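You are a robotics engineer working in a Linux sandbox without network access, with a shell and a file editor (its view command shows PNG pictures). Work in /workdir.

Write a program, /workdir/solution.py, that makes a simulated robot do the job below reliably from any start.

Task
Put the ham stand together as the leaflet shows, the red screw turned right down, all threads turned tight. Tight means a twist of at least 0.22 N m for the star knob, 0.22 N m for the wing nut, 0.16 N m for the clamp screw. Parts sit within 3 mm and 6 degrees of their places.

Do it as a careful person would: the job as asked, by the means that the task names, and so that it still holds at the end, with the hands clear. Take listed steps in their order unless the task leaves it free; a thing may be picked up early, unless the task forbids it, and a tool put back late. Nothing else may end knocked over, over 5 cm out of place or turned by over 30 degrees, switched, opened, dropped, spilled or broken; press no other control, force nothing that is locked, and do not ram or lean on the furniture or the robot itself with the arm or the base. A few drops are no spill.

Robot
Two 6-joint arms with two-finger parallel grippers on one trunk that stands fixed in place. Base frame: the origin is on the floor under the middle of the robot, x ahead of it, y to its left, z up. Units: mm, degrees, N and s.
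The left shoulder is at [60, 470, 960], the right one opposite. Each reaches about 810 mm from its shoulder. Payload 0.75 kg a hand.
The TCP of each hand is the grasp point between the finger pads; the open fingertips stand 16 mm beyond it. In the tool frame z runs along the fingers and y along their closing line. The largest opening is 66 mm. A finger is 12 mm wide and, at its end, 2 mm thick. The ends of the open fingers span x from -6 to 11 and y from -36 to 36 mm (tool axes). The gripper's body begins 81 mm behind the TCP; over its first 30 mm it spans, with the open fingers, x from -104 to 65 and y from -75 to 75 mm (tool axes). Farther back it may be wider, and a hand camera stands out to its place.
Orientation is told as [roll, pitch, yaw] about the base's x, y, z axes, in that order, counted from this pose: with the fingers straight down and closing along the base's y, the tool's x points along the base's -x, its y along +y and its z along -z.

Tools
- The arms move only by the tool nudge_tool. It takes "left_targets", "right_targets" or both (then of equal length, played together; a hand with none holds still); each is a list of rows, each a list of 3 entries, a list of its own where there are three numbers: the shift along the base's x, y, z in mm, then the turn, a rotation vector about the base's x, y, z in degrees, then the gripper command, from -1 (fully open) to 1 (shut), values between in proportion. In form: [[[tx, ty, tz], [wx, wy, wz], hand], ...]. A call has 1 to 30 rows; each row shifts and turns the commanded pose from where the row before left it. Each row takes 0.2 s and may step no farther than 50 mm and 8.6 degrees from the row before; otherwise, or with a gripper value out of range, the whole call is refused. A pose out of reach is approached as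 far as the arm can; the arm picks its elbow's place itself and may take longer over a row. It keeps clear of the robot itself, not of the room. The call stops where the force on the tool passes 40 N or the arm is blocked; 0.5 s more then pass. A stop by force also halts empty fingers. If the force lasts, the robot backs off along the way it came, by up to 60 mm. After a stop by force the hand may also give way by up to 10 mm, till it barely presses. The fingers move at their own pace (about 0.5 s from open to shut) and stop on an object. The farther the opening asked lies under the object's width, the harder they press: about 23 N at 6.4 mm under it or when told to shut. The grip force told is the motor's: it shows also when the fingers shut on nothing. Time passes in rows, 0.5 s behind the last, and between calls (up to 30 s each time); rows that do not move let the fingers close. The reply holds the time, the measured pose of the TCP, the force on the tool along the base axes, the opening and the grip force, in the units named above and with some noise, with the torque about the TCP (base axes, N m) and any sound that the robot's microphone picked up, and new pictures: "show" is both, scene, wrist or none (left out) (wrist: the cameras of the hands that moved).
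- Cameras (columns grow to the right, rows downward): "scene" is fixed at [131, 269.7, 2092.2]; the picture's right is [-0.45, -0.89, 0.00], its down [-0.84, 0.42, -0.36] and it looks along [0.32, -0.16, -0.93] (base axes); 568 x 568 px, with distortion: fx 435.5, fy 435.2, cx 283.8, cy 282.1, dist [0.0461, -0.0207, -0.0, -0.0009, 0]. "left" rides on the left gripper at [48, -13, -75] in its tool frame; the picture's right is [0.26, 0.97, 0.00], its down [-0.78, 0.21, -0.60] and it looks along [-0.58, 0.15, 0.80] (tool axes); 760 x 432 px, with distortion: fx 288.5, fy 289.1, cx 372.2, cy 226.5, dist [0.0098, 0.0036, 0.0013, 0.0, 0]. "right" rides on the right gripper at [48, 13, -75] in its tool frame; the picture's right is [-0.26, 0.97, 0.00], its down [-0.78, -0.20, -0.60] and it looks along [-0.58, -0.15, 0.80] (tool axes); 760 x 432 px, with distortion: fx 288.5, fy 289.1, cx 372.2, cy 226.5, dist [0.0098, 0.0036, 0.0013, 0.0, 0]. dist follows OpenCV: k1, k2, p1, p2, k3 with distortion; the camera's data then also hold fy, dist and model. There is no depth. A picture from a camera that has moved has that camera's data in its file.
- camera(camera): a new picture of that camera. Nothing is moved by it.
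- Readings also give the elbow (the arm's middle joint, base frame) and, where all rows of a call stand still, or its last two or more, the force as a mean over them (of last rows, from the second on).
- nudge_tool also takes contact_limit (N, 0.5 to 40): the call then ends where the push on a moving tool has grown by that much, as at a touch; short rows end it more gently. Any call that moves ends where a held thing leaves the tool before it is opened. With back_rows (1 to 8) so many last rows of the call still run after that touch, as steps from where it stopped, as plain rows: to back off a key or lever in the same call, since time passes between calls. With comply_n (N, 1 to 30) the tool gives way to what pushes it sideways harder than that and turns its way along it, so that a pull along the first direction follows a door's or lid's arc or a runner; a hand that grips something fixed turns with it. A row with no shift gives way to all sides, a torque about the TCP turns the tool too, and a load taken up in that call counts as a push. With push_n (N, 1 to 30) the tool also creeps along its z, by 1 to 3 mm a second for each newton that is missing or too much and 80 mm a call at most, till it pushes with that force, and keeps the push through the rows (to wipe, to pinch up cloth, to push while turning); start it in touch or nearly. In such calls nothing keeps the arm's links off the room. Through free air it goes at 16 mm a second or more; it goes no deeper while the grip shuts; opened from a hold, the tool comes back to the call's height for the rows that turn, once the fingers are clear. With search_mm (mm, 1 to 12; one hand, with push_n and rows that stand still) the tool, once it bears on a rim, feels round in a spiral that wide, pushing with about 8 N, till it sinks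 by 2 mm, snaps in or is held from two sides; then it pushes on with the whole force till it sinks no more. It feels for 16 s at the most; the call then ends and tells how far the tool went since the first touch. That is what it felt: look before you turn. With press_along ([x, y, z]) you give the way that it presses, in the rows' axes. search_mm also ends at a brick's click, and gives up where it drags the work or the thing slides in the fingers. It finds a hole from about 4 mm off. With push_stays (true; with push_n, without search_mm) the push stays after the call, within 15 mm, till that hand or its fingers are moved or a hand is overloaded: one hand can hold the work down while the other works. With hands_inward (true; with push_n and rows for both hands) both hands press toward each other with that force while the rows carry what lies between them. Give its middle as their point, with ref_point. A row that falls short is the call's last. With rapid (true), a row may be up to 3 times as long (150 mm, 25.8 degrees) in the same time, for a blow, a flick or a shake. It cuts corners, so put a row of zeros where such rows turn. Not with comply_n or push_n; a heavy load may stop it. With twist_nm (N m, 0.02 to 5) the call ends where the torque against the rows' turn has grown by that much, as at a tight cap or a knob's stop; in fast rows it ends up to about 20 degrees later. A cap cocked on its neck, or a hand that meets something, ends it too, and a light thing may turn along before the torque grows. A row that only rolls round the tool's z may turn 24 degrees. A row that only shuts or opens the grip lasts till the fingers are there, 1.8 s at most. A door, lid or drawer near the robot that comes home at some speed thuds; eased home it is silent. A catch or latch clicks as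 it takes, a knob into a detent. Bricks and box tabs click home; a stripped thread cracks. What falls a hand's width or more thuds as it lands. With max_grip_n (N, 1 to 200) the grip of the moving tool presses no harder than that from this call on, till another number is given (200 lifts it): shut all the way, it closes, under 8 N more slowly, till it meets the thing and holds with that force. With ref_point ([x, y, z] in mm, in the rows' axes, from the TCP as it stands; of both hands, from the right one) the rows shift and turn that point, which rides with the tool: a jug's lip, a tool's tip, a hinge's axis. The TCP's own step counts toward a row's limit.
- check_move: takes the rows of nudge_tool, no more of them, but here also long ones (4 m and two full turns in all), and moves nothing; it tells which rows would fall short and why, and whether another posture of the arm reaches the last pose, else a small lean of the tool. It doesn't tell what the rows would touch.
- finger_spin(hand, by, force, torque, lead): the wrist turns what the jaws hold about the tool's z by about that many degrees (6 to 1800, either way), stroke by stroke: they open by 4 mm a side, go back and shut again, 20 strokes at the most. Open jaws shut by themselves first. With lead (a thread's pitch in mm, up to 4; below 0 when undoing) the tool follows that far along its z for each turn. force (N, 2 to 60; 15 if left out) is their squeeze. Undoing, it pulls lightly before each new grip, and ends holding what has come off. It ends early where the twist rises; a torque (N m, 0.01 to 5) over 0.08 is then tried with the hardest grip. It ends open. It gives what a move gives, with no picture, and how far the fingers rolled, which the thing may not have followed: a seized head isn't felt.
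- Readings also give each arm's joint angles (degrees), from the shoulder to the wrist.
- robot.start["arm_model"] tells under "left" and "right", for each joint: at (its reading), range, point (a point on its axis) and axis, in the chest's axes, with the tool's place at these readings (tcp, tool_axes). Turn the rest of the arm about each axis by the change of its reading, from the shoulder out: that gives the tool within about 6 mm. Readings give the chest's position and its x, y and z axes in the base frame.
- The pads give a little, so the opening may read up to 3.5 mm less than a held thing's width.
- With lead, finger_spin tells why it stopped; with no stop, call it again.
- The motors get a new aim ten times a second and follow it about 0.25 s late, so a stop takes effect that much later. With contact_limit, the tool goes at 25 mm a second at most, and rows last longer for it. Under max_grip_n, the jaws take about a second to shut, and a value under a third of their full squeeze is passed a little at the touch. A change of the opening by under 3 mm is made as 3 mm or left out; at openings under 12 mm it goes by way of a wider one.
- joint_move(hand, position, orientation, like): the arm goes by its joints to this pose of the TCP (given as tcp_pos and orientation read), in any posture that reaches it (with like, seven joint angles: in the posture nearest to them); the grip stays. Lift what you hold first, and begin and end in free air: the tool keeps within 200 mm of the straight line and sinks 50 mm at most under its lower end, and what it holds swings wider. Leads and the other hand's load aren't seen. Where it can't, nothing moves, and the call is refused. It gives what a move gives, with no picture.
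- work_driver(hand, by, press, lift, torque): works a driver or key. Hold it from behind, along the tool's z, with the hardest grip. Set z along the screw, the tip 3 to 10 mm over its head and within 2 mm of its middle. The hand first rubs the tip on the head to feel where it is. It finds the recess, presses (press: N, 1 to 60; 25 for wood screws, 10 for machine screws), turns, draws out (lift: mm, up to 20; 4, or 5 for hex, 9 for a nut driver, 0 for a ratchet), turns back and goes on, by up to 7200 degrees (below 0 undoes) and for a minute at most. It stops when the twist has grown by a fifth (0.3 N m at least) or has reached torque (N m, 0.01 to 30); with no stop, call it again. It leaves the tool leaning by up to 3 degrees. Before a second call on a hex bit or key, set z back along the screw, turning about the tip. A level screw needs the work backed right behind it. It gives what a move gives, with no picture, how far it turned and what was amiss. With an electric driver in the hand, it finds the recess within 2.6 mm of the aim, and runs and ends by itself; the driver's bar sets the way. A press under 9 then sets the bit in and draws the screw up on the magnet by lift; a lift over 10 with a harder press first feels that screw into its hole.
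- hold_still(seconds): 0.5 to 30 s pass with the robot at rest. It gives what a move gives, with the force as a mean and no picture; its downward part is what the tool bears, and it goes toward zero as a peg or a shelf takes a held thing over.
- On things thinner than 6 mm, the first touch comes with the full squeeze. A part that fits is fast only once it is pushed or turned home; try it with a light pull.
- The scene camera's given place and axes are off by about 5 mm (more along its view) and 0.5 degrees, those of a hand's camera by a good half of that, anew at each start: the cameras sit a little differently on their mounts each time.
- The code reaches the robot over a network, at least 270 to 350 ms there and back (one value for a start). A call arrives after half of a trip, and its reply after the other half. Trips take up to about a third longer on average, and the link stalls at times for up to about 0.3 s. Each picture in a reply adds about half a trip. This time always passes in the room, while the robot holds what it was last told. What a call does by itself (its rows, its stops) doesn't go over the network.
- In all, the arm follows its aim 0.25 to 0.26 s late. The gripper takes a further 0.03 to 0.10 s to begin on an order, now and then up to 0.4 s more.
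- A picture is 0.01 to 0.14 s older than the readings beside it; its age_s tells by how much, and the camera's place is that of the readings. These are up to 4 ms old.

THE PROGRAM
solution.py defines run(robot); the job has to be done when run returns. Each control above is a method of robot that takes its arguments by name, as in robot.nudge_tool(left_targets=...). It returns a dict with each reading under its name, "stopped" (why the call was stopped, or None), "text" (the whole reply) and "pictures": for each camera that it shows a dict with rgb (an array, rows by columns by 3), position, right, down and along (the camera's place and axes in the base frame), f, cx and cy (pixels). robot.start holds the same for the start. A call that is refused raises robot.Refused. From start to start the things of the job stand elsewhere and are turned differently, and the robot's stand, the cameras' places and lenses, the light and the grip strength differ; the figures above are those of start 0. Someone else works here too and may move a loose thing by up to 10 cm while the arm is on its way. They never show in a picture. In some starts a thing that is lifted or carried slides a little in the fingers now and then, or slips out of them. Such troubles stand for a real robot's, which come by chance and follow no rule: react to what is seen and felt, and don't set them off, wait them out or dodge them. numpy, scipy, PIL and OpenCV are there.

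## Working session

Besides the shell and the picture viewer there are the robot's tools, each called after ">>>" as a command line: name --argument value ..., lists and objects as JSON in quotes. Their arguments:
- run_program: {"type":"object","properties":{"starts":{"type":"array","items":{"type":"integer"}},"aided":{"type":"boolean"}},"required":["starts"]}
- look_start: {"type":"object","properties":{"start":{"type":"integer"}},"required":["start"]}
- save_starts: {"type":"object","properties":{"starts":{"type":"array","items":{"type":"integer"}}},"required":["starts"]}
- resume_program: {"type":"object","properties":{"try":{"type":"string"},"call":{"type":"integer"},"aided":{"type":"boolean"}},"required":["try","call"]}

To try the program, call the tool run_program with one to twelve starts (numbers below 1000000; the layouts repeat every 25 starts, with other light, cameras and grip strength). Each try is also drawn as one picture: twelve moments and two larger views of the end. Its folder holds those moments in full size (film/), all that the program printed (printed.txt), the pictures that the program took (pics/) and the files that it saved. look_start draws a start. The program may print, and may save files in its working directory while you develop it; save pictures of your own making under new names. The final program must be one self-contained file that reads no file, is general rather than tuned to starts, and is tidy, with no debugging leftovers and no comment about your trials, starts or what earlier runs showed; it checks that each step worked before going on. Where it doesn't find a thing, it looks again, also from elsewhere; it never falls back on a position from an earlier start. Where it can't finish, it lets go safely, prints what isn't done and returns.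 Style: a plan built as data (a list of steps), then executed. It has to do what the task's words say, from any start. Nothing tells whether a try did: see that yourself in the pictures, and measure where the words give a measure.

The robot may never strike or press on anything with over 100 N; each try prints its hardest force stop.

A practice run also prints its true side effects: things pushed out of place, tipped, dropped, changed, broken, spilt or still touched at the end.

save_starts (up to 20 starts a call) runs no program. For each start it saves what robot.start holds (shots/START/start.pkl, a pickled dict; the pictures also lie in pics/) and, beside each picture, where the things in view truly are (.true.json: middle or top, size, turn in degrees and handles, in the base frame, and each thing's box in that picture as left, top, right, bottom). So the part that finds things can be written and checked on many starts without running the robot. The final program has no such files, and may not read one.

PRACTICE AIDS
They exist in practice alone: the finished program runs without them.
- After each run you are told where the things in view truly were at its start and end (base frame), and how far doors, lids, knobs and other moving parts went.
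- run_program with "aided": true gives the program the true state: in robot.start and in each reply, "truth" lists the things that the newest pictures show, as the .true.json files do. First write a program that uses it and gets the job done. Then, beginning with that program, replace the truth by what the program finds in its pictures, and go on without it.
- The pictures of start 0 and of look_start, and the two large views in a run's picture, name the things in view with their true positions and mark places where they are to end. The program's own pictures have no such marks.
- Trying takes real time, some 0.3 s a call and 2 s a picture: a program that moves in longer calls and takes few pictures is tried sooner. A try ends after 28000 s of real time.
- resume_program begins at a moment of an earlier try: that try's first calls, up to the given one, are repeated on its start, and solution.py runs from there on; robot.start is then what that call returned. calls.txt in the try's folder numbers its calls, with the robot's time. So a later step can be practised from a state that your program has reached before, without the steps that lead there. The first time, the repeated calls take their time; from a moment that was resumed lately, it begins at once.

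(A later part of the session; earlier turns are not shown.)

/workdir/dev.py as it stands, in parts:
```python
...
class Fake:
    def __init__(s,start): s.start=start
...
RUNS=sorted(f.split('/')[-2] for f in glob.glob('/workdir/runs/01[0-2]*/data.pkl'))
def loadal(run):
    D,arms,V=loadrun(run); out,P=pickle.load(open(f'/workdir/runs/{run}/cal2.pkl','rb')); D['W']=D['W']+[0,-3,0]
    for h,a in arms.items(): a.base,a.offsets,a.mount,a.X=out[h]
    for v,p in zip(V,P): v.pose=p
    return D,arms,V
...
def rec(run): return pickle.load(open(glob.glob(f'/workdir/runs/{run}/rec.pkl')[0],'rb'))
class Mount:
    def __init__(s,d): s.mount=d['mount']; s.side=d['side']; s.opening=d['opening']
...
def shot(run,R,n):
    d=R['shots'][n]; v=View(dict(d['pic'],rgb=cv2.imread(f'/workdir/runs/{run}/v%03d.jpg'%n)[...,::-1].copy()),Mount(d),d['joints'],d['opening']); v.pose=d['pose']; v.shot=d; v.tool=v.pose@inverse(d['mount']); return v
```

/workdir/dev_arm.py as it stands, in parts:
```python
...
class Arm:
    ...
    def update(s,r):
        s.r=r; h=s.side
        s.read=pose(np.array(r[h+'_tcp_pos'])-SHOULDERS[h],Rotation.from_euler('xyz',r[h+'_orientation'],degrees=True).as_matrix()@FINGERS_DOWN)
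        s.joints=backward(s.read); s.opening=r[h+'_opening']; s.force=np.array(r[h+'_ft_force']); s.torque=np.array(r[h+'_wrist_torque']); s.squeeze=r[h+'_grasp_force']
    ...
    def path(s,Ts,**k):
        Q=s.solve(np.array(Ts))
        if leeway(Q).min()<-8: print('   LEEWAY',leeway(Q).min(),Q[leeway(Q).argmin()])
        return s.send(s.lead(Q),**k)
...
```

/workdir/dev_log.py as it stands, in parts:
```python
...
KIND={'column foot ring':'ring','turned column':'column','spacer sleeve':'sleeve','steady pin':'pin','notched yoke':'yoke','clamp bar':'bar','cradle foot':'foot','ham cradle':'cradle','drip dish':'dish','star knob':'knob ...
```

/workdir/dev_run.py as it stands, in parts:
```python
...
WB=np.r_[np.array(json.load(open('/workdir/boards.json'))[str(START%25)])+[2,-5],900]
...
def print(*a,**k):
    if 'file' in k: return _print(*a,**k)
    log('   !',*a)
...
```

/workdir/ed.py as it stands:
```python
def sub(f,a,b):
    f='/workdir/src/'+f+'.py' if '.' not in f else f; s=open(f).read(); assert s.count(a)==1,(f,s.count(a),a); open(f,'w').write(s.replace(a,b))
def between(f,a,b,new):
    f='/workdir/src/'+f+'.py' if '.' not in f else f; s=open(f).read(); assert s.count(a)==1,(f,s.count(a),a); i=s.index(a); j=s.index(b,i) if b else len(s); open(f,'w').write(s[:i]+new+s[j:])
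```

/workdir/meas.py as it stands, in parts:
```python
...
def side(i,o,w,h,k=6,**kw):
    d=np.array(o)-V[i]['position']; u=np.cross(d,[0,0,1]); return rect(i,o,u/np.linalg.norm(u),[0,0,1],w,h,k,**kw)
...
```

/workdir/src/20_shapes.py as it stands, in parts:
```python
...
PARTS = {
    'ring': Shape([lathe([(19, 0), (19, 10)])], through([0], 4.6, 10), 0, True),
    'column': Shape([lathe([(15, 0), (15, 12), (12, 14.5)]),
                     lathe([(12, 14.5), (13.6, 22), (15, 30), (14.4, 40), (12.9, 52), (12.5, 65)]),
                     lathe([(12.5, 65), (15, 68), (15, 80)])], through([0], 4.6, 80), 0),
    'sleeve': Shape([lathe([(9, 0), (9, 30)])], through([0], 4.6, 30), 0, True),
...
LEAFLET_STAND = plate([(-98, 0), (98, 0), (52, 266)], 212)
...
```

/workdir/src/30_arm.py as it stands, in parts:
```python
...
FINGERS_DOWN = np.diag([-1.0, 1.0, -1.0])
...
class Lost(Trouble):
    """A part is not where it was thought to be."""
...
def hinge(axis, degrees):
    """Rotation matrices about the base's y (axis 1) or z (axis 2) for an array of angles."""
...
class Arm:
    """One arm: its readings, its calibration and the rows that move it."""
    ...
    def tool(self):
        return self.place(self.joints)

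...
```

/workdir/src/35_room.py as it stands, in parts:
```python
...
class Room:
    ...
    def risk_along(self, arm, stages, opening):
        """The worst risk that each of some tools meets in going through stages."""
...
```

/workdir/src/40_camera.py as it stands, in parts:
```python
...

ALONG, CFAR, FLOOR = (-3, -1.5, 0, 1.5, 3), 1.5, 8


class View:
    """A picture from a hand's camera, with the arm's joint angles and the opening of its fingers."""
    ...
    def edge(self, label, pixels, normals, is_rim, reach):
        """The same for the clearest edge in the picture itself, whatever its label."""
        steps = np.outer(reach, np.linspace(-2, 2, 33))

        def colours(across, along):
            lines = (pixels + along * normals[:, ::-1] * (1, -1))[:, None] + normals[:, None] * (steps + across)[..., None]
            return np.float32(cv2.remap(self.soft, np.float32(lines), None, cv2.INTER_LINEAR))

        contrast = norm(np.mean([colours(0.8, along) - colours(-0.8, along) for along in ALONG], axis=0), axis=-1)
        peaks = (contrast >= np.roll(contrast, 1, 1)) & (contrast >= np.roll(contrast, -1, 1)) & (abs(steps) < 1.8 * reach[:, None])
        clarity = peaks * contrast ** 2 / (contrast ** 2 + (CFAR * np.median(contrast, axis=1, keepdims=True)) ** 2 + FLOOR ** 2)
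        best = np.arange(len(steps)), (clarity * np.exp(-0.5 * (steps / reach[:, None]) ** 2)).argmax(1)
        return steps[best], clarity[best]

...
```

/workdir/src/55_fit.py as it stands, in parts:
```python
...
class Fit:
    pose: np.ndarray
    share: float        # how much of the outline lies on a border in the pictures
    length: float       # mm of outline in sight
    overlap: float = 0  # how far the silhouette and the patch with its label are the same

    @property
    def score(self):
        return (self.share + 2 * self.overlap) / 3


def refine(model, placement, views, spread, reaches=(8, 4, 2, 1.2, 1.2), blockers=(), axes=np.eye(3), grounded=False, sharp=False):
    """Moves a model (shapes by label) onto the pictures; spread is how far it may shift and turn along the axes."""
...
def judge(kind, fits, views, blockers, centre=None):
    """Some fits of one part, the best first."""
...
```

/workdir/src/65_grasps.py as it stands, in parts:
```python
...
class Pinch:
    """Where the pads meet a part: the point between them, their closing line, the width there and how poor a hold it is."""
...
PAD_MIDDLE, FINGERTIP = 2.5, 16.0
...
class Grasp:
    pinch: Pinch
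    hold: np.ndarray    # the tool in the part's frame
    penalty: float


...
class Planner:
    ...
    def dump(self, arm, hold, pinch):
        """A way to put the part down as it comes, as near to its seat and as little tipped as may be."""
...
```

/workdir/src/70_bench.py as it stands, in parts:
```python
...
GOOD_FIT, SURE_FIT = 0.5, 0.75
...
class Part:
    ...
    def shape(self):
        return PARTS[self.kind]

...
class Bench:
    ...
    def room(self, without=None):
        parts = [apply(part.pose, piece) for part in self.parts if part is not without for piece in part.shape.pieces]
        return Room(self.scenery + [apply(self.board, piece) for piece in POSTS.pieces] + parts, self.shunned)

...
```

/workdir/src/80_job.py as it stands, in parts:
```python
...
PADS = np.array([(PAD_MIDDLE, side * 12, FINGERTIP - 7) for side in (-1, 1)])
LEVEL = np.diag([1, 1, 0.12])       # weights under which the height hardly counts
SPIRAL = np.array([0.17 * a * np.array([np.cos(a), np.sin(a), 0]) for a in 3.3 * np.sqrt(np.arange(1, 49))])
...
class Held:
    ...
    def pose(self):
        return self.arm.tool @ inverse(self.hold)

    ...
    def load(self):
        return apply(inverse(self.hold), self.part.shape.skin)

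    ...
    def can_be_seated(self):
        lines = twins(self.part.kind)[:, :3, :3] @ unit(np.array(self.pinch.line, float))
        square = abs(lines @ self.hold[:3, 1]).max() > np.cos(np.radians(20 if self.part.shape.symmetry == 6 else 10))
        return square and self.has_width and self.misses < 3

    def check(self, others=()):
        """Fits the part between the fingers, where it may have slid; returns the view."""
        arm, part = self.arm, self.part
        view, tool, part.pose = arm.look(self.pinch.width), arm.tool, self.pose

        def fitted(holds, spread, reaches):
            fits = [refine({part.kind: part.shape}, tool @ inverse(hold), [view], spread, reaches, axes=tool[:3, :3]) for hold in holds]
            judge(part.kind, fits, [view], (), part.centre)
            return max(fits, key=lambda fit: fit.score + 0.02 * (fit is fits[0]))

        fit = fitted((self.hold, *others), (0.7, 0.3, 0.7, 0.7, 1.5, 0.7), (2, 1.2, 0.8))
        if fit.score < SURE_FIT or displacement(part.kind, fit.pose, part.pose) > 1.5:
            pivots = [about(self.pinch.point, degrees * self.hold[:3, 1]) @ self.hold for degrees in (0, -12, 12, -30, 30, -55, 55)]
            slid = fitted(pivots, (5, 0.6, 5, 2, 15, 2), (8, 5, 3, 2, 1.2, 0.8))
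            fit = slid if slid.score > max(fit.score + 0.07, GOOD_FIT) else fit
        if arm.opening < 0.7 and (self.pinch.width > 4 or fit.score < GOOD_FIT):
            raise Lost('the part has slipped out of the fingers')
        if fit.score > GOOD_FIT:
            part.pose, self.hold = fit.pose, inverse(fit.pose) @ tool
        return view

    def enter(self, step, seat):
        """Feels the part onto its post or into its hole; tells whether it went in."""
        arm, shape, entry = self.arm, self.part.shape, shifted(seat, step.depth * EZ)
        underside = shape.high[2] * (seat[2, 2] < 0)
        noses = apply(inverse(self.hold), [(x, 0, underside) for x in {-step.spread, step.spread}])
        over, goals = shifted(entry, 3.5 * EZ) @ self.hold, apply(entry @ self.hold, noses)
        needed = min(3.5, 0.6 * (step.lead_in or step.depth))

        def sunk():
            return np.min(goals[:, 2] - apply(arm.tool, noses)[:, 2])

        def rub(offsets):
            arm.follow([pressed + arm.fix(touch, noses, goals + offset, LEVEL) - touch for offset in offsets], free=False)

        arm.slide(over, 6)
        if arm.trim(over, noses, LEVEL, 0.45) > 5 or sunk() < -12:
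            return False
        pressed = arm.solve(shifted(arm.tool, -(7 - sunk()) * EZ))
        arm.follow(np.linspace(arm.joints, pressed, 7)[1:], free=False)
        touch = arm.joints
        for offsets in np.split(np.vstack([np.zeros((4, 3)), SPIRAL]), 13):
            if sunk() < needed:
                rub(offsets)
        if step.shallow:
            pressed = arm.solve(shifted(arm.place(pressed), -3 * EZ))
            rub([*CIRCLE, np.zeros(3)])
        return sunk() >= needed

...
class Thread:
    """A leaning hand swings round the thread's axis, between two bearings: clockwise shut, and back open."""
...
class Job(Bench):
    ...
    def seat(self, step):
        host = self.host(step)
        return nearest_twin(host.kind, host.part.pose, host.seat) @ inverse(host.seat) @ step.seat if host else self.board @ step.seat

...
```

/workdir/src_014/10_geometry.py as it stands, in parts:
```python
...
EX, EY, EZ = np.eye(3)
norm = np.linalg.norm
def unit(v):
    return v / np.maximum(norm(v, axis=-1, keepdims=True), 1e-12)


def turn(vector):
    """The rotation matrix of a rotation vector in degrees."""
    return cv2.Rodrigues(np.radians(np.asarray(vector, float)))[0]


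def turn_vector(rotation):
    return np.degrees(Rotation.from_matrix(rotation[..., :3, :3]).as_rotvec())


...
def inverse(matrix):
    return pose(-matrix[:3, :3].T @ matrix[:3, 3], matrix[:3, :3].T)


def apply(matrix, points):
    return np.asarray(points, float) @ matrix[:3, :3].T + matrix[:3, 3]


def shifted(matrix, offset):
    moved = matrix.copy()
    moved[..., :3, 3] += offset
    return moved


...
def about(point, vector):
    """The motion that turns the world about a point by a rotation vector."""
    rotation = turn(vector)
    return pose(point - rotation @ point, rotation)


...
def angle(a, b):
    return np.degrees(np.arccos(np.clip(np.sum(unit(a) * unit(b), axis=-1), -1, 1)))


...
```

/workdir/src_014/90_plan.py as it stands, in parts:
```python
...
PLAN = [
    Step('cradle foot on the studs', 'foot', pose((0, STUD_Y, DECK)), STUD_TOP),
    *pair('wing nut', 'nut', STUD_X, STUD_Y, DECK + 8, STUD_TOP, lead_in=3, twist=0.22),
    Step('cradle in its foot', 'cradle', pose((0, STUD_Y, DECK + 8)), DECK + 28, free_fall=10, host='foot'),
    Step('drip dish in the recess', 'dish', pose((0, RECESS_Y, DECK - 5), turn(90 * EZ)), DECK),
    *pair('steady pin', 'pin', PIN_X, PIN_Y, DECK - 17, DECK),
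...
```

```bash
cd /workdir; export OPENBLAS_NUM_THREADS=1; python - <<'E'
from ed import *
sub('40_camera','ALONG, CFAR, FLOOR = (-3, -1.5, 0, 1.5, 3), 1.5, 8\n\n\n','')
sub('40_camera','for along in ALONG], axis=0), axis=-1)','for along in (-3, -1.5, 0, 1.5, 3)], axis=0), axis=-1)')
sub('40_camera','(CFAR * np.median(contrast, axis=1, keepdims=True)) ** 2 + FLOOR ** 2)','3 * np.median(contrast, axis=1, keepdims=True) ** 2 + 36)')
between('80_job','    hold: np.ndarray        # the tool in the part','    @property\n    def pose','''    holds: list             # the ways in which it may be held: the tool in the part's frame
    misses: list = field(default_factory=list)      # the holds under which it has failed to go into its seat

    def __post_init__(self):
        self.hold = self.holds[0]

''')
sub('80_job','self.has_width and self.misses < 3','self.has_width and len(self.misses) < 3')
between('80_job','    def check(self, others=()):','    def enter','''    def slid(self, first, second):
        """How much sliding and pivoting lies between two holds, in mm."""
        motion = inverse(first) @ second
        return norm(apply(motion, PADS.mean(0)) - PADS.mean(0)) + norm(turn_vector(motion)) / 3

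    def check(self):
        """Fits the part between the fingers; a slide is believed only if the picture clearly speaks for it."""
        arm, part, kind = self.arm, self.part, self.part.kind
        view, tool, part.pose = arm.look(self.pinch.width), arm.tool, self.pose

        def fitted(hold, spread, reaches, sharp=True):
            return refine({kind: part.shape}, tool @ inverse(hold), [view], spread, reaches, axes=tool[:3, :3] @ SIGHT_AXES, sharp=sharp)

        def best_of(holds):
            fits = [fitted(hold, (0.7, 0.3, 0.3, 0.7, 1.2, 0.7), (1.8, 1.2, 0.9)) for hold in holds]
            judge(kind, fits, [view], (), part.centre)
            worths = [0.7 * fit.share + 0.3 * fit.overlap - 0.08 * sum(self.slid(hold, miss) < 2.5 for miss in self.misses)
                      - min(0.1 * (slid > 0.1) + 0.007 * slid + 0.02 * age for age, slid in enumerate(self.slid(hold, old) for old in self.holds))
                      for fit, hold in zip(fits, holds)]
            return max(zip(worths, fits, holds), key=lambda option: option[0])

        worth, fit, hold = best_of(self.holds)
        if worth < 0.8:
            down = unit(-tool[2, :3] * (1, 0, 1))
            slides = [self.hold @ pose(-shift) for shift in (0 * down, 4 * EX, -4 * EX, 5 * down, 11 * down, 19 * down, -8 * down, -20 * down)]
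            slides += [self.hold @ about(PADS.mean(0), side * degrees * EY) for degrees in (8, 18, 32, 55) for side in (-1, 1)]
            slides = [inverse(fitted(slide, (4, 0.5, 2, 1.5, 8, 1.5), reaches, sharp).pose) @ tool
                      for slide in slides for reaches, sharp in (((4, 2.5, 1.5), True), ((8, 5, 3, 2), False))]
            worth, fit, hold = best_of(self.holds + slides)
        if arm.opening < 0.7 and (self.pinch.width > 4 or fit.score < GOOD_FIT):
            raise Lost('the part has slipped out of the fingers')
        self.holds = [hold] + [other for other in self.holds if other is not hold]
        part.pose, self.hold = fit.pose, inverse(fit.pose) @ tool
        return view

''')
sub('80_job',"LEVEL = np.diag","SIGHT_AXES = turn(-28 * EY)         # in the tool's frame: across the camera's sight of the pads, between them, along it\nLEVEL = np.diag")
E
cat > hand4.py <<'E'
# replays the tracker over recorded holds
from label import *
cv2.setNumThreads(1); VB=float(os.environ.get('VB',2.5)); res=[]
class FA:
    def look(s,w): s.v.opening=float(np.clip(w-.5,s.opening,s.opening+4)); return s.v
for run in sys.argv[1:]:
    run='%03d_start%s'%(int(run.split('.')[0]),run.split('.')[1]); R=rec(run); WB=R['WB']; last=None; a=FA()
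    for s in R['shots']:
        n=s['no']; h=s['held']
        if not h: last=None; continue
        if not s['tag'].startswith('check') or (run=='016_start10' and n>100): continue
        k=next(p[0] for p in s['parts'] if p[3]==h[0]); v=a.v=shot(run,R,n); a.tool=v.tool; a.opening=s['opening']; a.mount=s['mount']
        if last!=h[0] or s['tag'].startswith('check<take'): held=Held(Part(k,np.eye(4)),a,Pinch(**h[2]),[h[1]]); first=h[1]; cnt=0; bias=None
        last=h[0]; cnt+=1
        if cnt>5: continue
        old=held.holds[0]; t0=time.process_time()
        try: held.check()
        except Lost: continue
        mid=PARTS[k].middle; C=[t['centre']-WB for t in s['truth'] if KIND.get(t['name'])==k]; E=[apply(a.tool@inverse(x),mid) for x in (first,held.hold)]+[apply(s['fits'][-1][1],mid)]
        c=min(C,key=lambda c:norm(c-E[0]),default=None)
        if c is None or norm(c-E[0])>55: continue
        e=[norm(c-x) for x in E]; res.append(e+[time.process_time()-t0]); jump=held.slid(old,held.holds[0])
        if e[1]>VB or jump>.1: print(run[-2:],n,k,s['tag'].split('<')[1],'none/new/old %.1f %.1f %.1f'%tuple(e),'jump %.0f'%jump,'err(tool)',((c-E[1])@a.tool[:3,:3]).round(),'open %.1f/%.0f'%(a.opening,h[2]['width']))
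res=np.array(res); print(len(res),'median',np.median(res,0),'>3',(res>3).sum(0),'>6',(res>6).sum(0))
E
time VB=3.5 python hand4.py 16.8 16.9 16.10 16.11 16.12 16.13; cat train5.log
```

```text
t9 47 ring deliver none/new/old 3.8 1.6 8.5 jump 8 err(tool) [ 1. -1. -1.] open 37.5/38
t9 52 ring deliver none/new/old 30.6 30.4 30.4 jump 0 err(tool) [-21.  -1.  22.] open 4.0/38
t9 109 yoke lower none/new/old 46.0 46.1 46.3 jump 0 err(tool) [ -6.  -1. -46.] open 21.4/26
t9 110 yoke deliver none/new/old 45.5 67.7 45.9 jump 21 err(tool) [-14.  -1. -66.] open 21.4/26
t9 111 yoke deliver none/new/old 45.3 67.5 47.8 jump 0 err(tool) [-13.  -1. -66.] open 21.4/26
t9 311 sleeve deliver none/new/old 21.9 20.9 21.8 jump 3 err(tool) [-9. -1. 19.] open 17.5/18
t9 312 sleeve lower none/new/old 14.2 1.2 1.4 jump 14 err(tool) [-1. -1. -0.] open 17.5/18
t9 438 bar lower none/new/old 1.2 1.1 3.0 jump 2 err(tool) [-1. -1.  0.] open 25.8/26
11 82 yoke lower none/new/old 3.4 2.3 3.7 jump 6 err(tool) [ 1. -0. -2.] open 25.5/26
11 159 bar take none/new/old 12.7 1.6 1.8 jump 8 err(tool) [ 1. -0. -1.] open 25.5/26
11 160 bar deliver none/new/old 23.3 1.8 10.7 jump 5 err(tool) [-1.  1.  1.] open 25.5/26
12 49 nut take none/new/old 2.6 1.3 2.0 jump 3 err(tool) [ 1. -0.  0.] open 9.6/10
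12 160 cradle take none/new/old 2.5 1.8 0.7 jump 4 err(tool) [ 1.  0. -1.] open 37.3/37
12 177 cradle deliver none/new/old 3.2 1.9 4.8 jump 4 err(tool) [ 1. -0. -1.] open 37.0/37
12 193 cradle lower none/new/old 2.2 0.4 2.2 jump 4 err(tool) [-0.  0.  0.] open 37.3/37
12 195 cradle deliver none/new/old 3.2 8.2 10.5 jump 11 err(tool) [ 4.  0. -7.] open 37.3/37
12 214 cradle take none/new/old 2.1 1.1 5.1 jump 3 err(tool) [ 1. -0.  0.] open 37.0/37
12 216 cradle lower none/new/old 1.1 2.1 7.5 jump 5 err(tool) [ 1. -0. -1.] open 37.0/37
12 217 cradle deliver none/new/old 0.9 0.8 8.3 jump 5 err(tool) [ 1.  0. -0.] open 37.0/37
13 54 ring deliver none/new/old 2.3 0.7 0.7 jump 2 err(tool) [ 0. -1. -0.] open 37.5/38
13 94 yoke lower none/new/old 45.1 45.7 45.5 jump 0 err(tool) [-33.  -2. -31.] open 22.0/26
13 124 bar deliver none/new/old 53.5 53.4 53.5 jump 7 err(tool) [-1. -6. 53.] open 4.0/26
190 median [1.48 1.11 1.27 0.43] >3 [16  8 37  0] >6 [10  8 22  0]
real	1m49.568s
user	1m35.366s
sys	0m3.825s
cat: train5.log: No such file or directory
```

```bash
cd /workdir; export OPENBLAS_NUM_THREADS=1; cat la.log lb.log train5.log; ps aux | grep -c "train.py"; cat tplan.py; cat boards.json | tr -d ' \n'; grep -a "stroke\|thread\|turning" runs/016_start8/log.txt | sed -n '60,84p' | cut -c1-150
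```

```text
014_start0 53
014_start4 103
015_start0 63
016_start8 61
016_start10:101 26
014_start2 72
015_start2 171
015_start4 110
015_start6 75
1
from dev import *
only=sys.argv[2].split(',') if len(sys.argv)>2 else list(PARTS)
def att(T): 
    return 'U' if T[2,2]>.97 else 'D' if T[2,2]<-.97 else 'S'
for run in [r for r in RUNS if r[-2:] in sys.argv[1].split(',') or sys.argv[1]=='all']:
    D,arms,V=loadal(run); del V; P=pickle.load(open(f'runs/{run}/parts1.pkl','rb')); TL=pickle.load(open(f'runs/{run}/leaf2.pkl','rb')); TL=pose(TL[:3,3]*(1,1,0),turn([0,0,turn_vector(TL)[2]]))
    if run.endswith('38'): P.remove([p for p in P if p['kind']=='yoke'][0])
    for p in P: p['done']=False
    out=[]; t=time.time(); R=lambda W:Room([apply(TL,LEAFLET_STAND)]+POSTS.pieces+[apply(o['pose'],x) for o in P if o is not W for x in PARTS[o['kind']].pieces])
    for st in PLAN:
        C=[p for p in P if p['kind']==st.kind and not p['done']]
        if not C: continue
        p=C[0]
        if st.kind in only:
            room=R(p); pl=Planner(list(arms.values()),room,st,st.seat); T=p['pose']; chain=''; first=None
            for n in range(6):
                k=pl.pick(T); first=first or k.cost
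                if not np.isfinite(k.cost): chain+=' NOPICK(%.0f)'%pl.table(T,pick_risk,pl.twins).min(); break
                skew=norm(turn_vector(pl.twins@k.grasp.hold@inverse(inverse(squared(st.kind,T))@k.tool)),axis=1).min()
                d=pl.drop(k.arm,k.grasp.hold,k.grasp.pinch,True); chain+=' %s%d%s'%(k.arm.side[0],[i for i,x in enumerate(PINCHES[st.kind]) if x is k.grasp.pinch][0],'~%.0f'%skew if skew>9 else 'n' if k.opening<k.grasp.pinch.opening else '')
                if not np.isfinite(d.cost): chain+=' NODROP'; break
                if d.is_seat: break
                T=d.rest; chain+='>%s%s(%d,%d)'%(att(T),'t%.0f'%angle(d.pose[2,:3],T[2,:3])*bool(angle(d.pose[2,:3],T[2,:3])>5 and st.kind in TIPPING)+'!'*int(d.cost>HAPHAZARD),*apply(T,PARTS[st.kind].middle)[:2])
            if first>(11 if len(only)<4 else 22 if st.kind in('nut','screw') else 12): out.append(f"{st.kind}{'^%d'%p['truth']['tilt'] if p['truth']['tilt'] else ''}:{first:.0f}{chain};")
        p['pose']=st.seat; p['done']=True
    print(run[-2:],D['W'][:2].astype(int),' '.join(out),'%.0fs'%(time.time()-t),flush=True)
{"0":[521.0,5.0],"1":[471.0,5.0],"2":[421.0,105.0],"3":[471.0,55.0],"4":[421.0,-45.0],"5":[421.0,105.0],"6":[421.0,105.0],"7":[571.0,55.0],"8":[471.0,5.0],"9":[421.0,5.0],"10":[471.0,105.0],"11":[371.0,105.0],"12":[471.0,5.0],"13":[521.0,-45.0],"14":[421.0,105.0],"15":[421.0,105.0],"16":[521.0,-45.0],"17":[421.0,55.0],"18":[471.0,5.0],"19":[371.0,205.0],"20":[421.0,55.0],"21":[521.0,5.0],"22":[521.0,55.0],"23":[471.0,5.0],"24":[421.0,105.0]}[368 748]   thread v99 z 0.7->0.5 yaw 152->166 0.39/0.59 truth-160.4-187.0-42.7 tilt 89/0
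[371 754]   stroke 30 370->325 False open 14.20 M [ 0.08 -0.06  0.08] F [-8.3 -7.6 -0.6]
[373 757]   thread v100 z 0.4->0.4 yaw 121->121 0.33/0.56 truth-160.4-187.0-42.6 tilt 90/0
[375 762]   stroke 31 400->326 False open 38.60 M [ 0.31 -0.19  0.1 ] F [-6.6 -6.1  0. ]
[377 766]   thread v101 z 0.1->0.1 yaw 47->47 0.43/0.51 truth-160.4-187.0-42.3 tilt 90/0
[378 770]   stroke 32 400->326 False open 14.20 M [ 0.07 -0.05  0.14] F [-7.4 -6.8 -0.2]
[380 772]   thread v102 z 0.0->0.2 yaw -28->-13 0.50/0.61 truth-160.4-187.0-42.3 tilt 90/0
[383 778]   stroke 33 372->325 False open 14.20 M [-0.05  0.07  0.08] F [-2.3 -3.   0.7]
[385 782]   thread v103 z 0.0->0.0 yaw -59->-62 0.40/0.57 truth-160.4-187.0-42.2 tilt 90/0
[387 787]   stroke 34 399->325 False open 38.60 M [ 0.3  -0.15  0.12] F [-7.3 -6.6 -0.1]
[389 790]   thread v104 z 0.0->0.0 yaw -136->-135 0.50/0.56 truth-160.4-187.0-42.2 tilt 90/0
[390 794]   stroke 35 400->326 False open 14.20 M [ 0.02 -0.02  0.3 ] F [-5.2 -4.7 -0.3]
[392 797]   thread v105 z 0.0->0.0 yaw 151->171 0.45/0.59 truth-160.4-187.0-42.2 tilt 90/0
[395 804]   stroke 36 376->326 False open 14.20 M [-0.04  0.07  0.34] F [-5.2 -5.2 -0.2]
[397 808]   thread v106 z 0.0->0.0 yaw 121->173 0.40/0.56 truth-160.4-187.0-42.2 tilt 90/0
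[399 814]   stroke 37 378->325 False open 14.20 M [-0.06  0.19  0.1 ] F [-2.5 -2.7  4.1]
[401 817]   thread v107 z 0.0->0.0 yaw 120->120 0.27/0.50 truth-160.4-187.0-42.2 tilt 90/0
[403 823]   stroke 38 400->326 False open 14.20 M [ 0.13 -0.06  0.3 ] F [-6.  -5.3 -1.3]
[405 827]   thread v108 z 0.0->0.0 yaw 46->46 0.36/0.53 truth-160.4-187.0-42.2 tilt 90/0
[408 834]   stroke 39 400->326 False open 14.20 M [-0.02  0.02  0.25] F [-5.1 -5.4  0.1]
[410 836]   thread v109 z 0.0->0.0 yaw -28->-7 0.44/0.61 truth-160.4-187.0-42.2 tilt 90/0
[413 844]   stroke 40 378->326 False open 14.20 M [ 0.09 -0.03  0.29] F [-6.  -5.4 -0.1]
[415 848]   thread v110 z 0.0->0.0 yaw -59->-59 0.29/0.51 truth-160.4-187.0-42.2 tilt 90/0
[417 854]   stroke 41 400->326 False open 14.20 M [0.04 0.01 0.29] F [-6.  -6.8 -0.7]
[419 858]   thread v111 z 0.0->0.0 yaw -133->-133 0.33/0.56 truth-160.4-187.0-42.2 tilt 90/0cat: train5.log: No such file or directory
```

```bash
cd /workdir; export OPENBLAS_NUM_THREADS=1; cat > lay.py <<'E'
from dev import *
if not os.path.exists('lay.pkl'):
    out={}
    for run in RUNS:
        D,arms,V=loadal(run); P=pickle.load(open(f'runs/{run}/parts1.pkl','rb')); TL=pickle.load(open(f'runs/{run}/leaf2.pkl','rb')); TL=pose(TL[:3,3]*(1,1,0),turn([0,0,turn_vector(TL)[2]]))
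        if run.endswith('38'): P.remove([p for p in P if p['kind']=='yoke'][0])
        out[int(run[-2:])%25]=dict(W=D['W'],arms=[{k:v for k,v in a.__dict__.items() if k not in('robot','X')} for a in arms.values()],parts=[(p['kind'],p['pose'],p['truth']['tilt']) for p in P],TL=TL)
    pickle.dump(out,open('lay.pkl','wb'))
LAY=pickle.load(open('lay.pkl','rb'))
def bench_at(l,upto):
    """a Job with the steps before upto done"""
    L=LAY[l]; b=Job.__new__(Job); b.arms=[]
    for d in L['arms']: a=Arm.__new__(Arm); a.__dict__.update(d); b.arms.append(a)
    b.parts=[Part(k,T) for k,T,t in L['parts']]; b.board=np.eye(4); b.scenery=[apply(L['TL'],LEAFLET_STAND)]; b.shunned=[]; b.busy=None
    for st in PLAN[:upto]:
        p=next((p for p in b.parts if p.kind==st.kind and not p.seated),None)
        if p is None: p=Part(st.kind,st.seat); b.parts.append(p)
        p.pose,p.seated=st.seat,True; st.part=p
    return b
E
cat > t.py <<'E'
from lay import *
seen=set()
for l in sorted(LAY):
    key=tuple(np.round(LAY[l]['W'][:2]/10))
    if key in seen: continue
    seen.add(key); out=[]
    for k in (1,2,15,16,17):
        b=bench_at(l,k+1); st=PLAN[k]; p=st.part; p.pose=shifted(st.seat,(st.depth-st.lead_in)*EZ); t=Thread.__new__(Thread)
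        try: t.__init__(b,p,st,st.seat)
        except Trouble: pass
        out.append('%s%+3.0f:%3d'%(t.arm.side[0],angle(t.hold[:3,2],-EZ)*np.sign(t.hold[0,2]+1e-9),t.span))
    print(l,LAY[l]['W'][:2].astype(int),'  '.join(out),flush=True)
E
time python t.py; cat train5.log
```

```text
0 [523   0] r+30: 65  r+36:125  l+48: 95  l+54:155  l+30: 30
1 [473   0] r+12: 75  r+36:140  l+48:125  l+30:160  l+30: 50
2 [423 100] r+30: 60  r+36:115  l+30:175  l +0:180  l +0:100
3 [473  50] r+30: 65  r+36:125  l+48:140  l+12:160  l+24: 60
4 [423 -50] r-18:120  r+36:140  l+48:130  l+42:170  l+30: 45
7 [573  50] r-42: 25  r+42:105  l+54: 90  l+48:135  l+36: 25
9 [423   0] r +0:110  r+36:140  l+42:145  l +6:180  l+18: 60
10 [473 100] r+30: 50  r+36:110  l+36:150  l +0:180  l+12: 90
11 [373 100] r +6: 80  r+36:125  l +0:180  l +0:180  l +0:100
13 [523 -50] r+12: 65  r+36:140  l+54: 90  l+54:135  l+42: 15
17 [423  50] r +0:120  r+36:135  l+36:155  l +0:180  l+12: 80
19 [373 200] l +0:120  l+36:125  l +0:180  l +0:180  l +0:100
22 [523  50] r+30: 50  r+36:115  l+48:115  l+36:155  l+30: 50
real	0m28.762s
user	0m25.126s
sys	0m0.751s
cat: train5.log: No such file or directory
```

```bash
cd /workdir; export OPENBLAS_NUM_THREADS=1; cat > t.py <<'E'
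from lay import *
from scipy.ndimage import maximum_filter
def best(risk,limit,dt,de):
    ok=risk<limit; L=np.zeros(ok.shape[1:]); top=0
    for k in range(2*len(ok)): L=(maximum_filter(L,(2*dt+1,2*de+1),mode='constant')+1)*ok[k%len(ok)]; top=max(top,L.max())
    return int(5*min(top-1,36))
ph,ti,el=np.meshgrid(np.arange(0,360,5),np.arange(-65,66,5),np.arange(-15,16,5),indexing='ij')
Rx=Rotation.from_rotvec(el.reshape(-1,1)*EX,degrees=True).as_matrix().reshape(ph.shape+(3,3)); ROT=hinge(2,ph)@Rx@hinge(1,-ti)@FINGERS_DOWN
for l in (0,1,4,7,13,22):
    for k,opts in ((17,((38,8.5,41),(38,8.5,36),(41,8,36),(42.5,10,36))),(1,((13.5,8.5,46),))):
        b=bench_at(l,k+1); st=PLAN[k]; room=b.room(st.part); a=b.arms[0 if k>2 else 1]; out=[]
        for h,d,op in opts:
            T=np.tile(np.eye(4),ph.shape+(1,1)); T[...,:3,:3]=ROT; T[...,:3,3]=st.seat[:3,3]+h*EZ+ROT@np.array([-PAD_MIDDLE,0,d-FINGERTIP]); T=T.reshape(-1,4,4)
            for up in (0,)+((20,) if h==41 else ()):
                r=room.risk_along(a,[shifted(T,up*EZ)],op).reshape(ph.shape)
                out.append('%s%s: '%((h,d,op),'^'*(up>0))+' '.join('%d/%d/%d'%(best(r[:,:,3:4],m,0,0),best(r[:,:,3:4],m,1,0),best(r,m,1,1)) for m in (4,7)))
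        print(l,st.kind,' | '.join(out),flush=True)
E
time python t.py; cat train5.log
```

```text
0 screw (38, 8.5, 41): 45/50/50 55/65/70 | (38, 8.5, 36): 40/45/45 55/65/65 | (41, 8, 36): 50/60/70 60/70/145 | (41, 8, 36)^: 145/145/155 145/145/160 | (42.5, 10, 36): 50/60/75 60/70/145
0 nut (13.5, 8.5, 46): 60/70/70 70/75/85
1 screw (38, 8.5, 41): 60/70/70 75/75/90 | (38, 8.5, 36): 60/75/75 75/80/115 | (41, 8, 36): 70/80/115 80/90/180 | (41, 8, 36)^: 165/165/180 170/170/180 | (42.5, 10, 36): 70/80/110 80/90/180
1 nut (13.5, 8.5, 46): 80/80/80 100/105/165
4 screw (38, 8.5, 41): 55/70/70 70/80/110 | (38, 8.5, 36): 55/70/70 70/80/115 | (41, 8, 36): 65/75/120 75/85/180 | (41, 8, 36)^: 170/170/180 170/170/180 | (42.5, 10, 36): 65/80/115 75/85/180
4 nut (13.5, 8.5, 46): 90/105/115 130/135/180
7 screw (38, 8.5, 41): 35/45/45 55/55/65 | (38, 8.5, 36): 40/45/45 50/55/60 | (41, 8, 36): 40/50/60 55/65/80 | (41, 8, 36)^: 130/130/140 135/135/145 | (42.5, 10, 36): 45/55/60 60/70/85
7 nut (13.5, 8.5, 46): 30/45/45 35/50/60
13 screw (38, 8.5, 41): 25/40/45 30/45/60 | (38, 8.5, 36): 25/40/40 35/45/55 | (41, 8, 36): 35/45/55 40/55/75 | (41, 8, 36)^: 125/125/140 125/125/140 | (42.5, 10, 36): 35/45/55 45/60/75
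13 nut (13.5, 8.5, 46): 75/75/75 85/90/105
22 screw (38, 8.5, 41): 60/70/70 75/75/85 | (38, 8.5, 36): 60/70/70 75/80/85 | (41, 8, 36): 65/75/90 80/85/180 | (41, 8, 36)^: 160/160/170 160/160/170 | (42.5, 10, 36): 70/70/85 80/90/180
22 nut (13.5, 8.5, 46): 40/55/55 50/65/70
params 205871
real	0m7.069s
user	0m6.774s
sys	0m0.139s
```

```bash
cd /workdir; tail -3 train5.log; wc -l src/*.py | tail -20
```

```text
params 205871
    15 src/00_head.py
   168 src/10_geometry.py
   126 src/20_shapes.py
   238 src/30_arm.py
   137 src/35_room.py
    58 src/38_net.py
   218 src/40_camera.py
   181 src/55_fit.py
    60 src/60_routes.py
   311 src/65_grasps.py
   216 src/70_bench.py
   459 src/80_job.py
    51 src/90_plan.py
    14 src/95_run.py
  1502 src/99_weights.py
  3754 total
```

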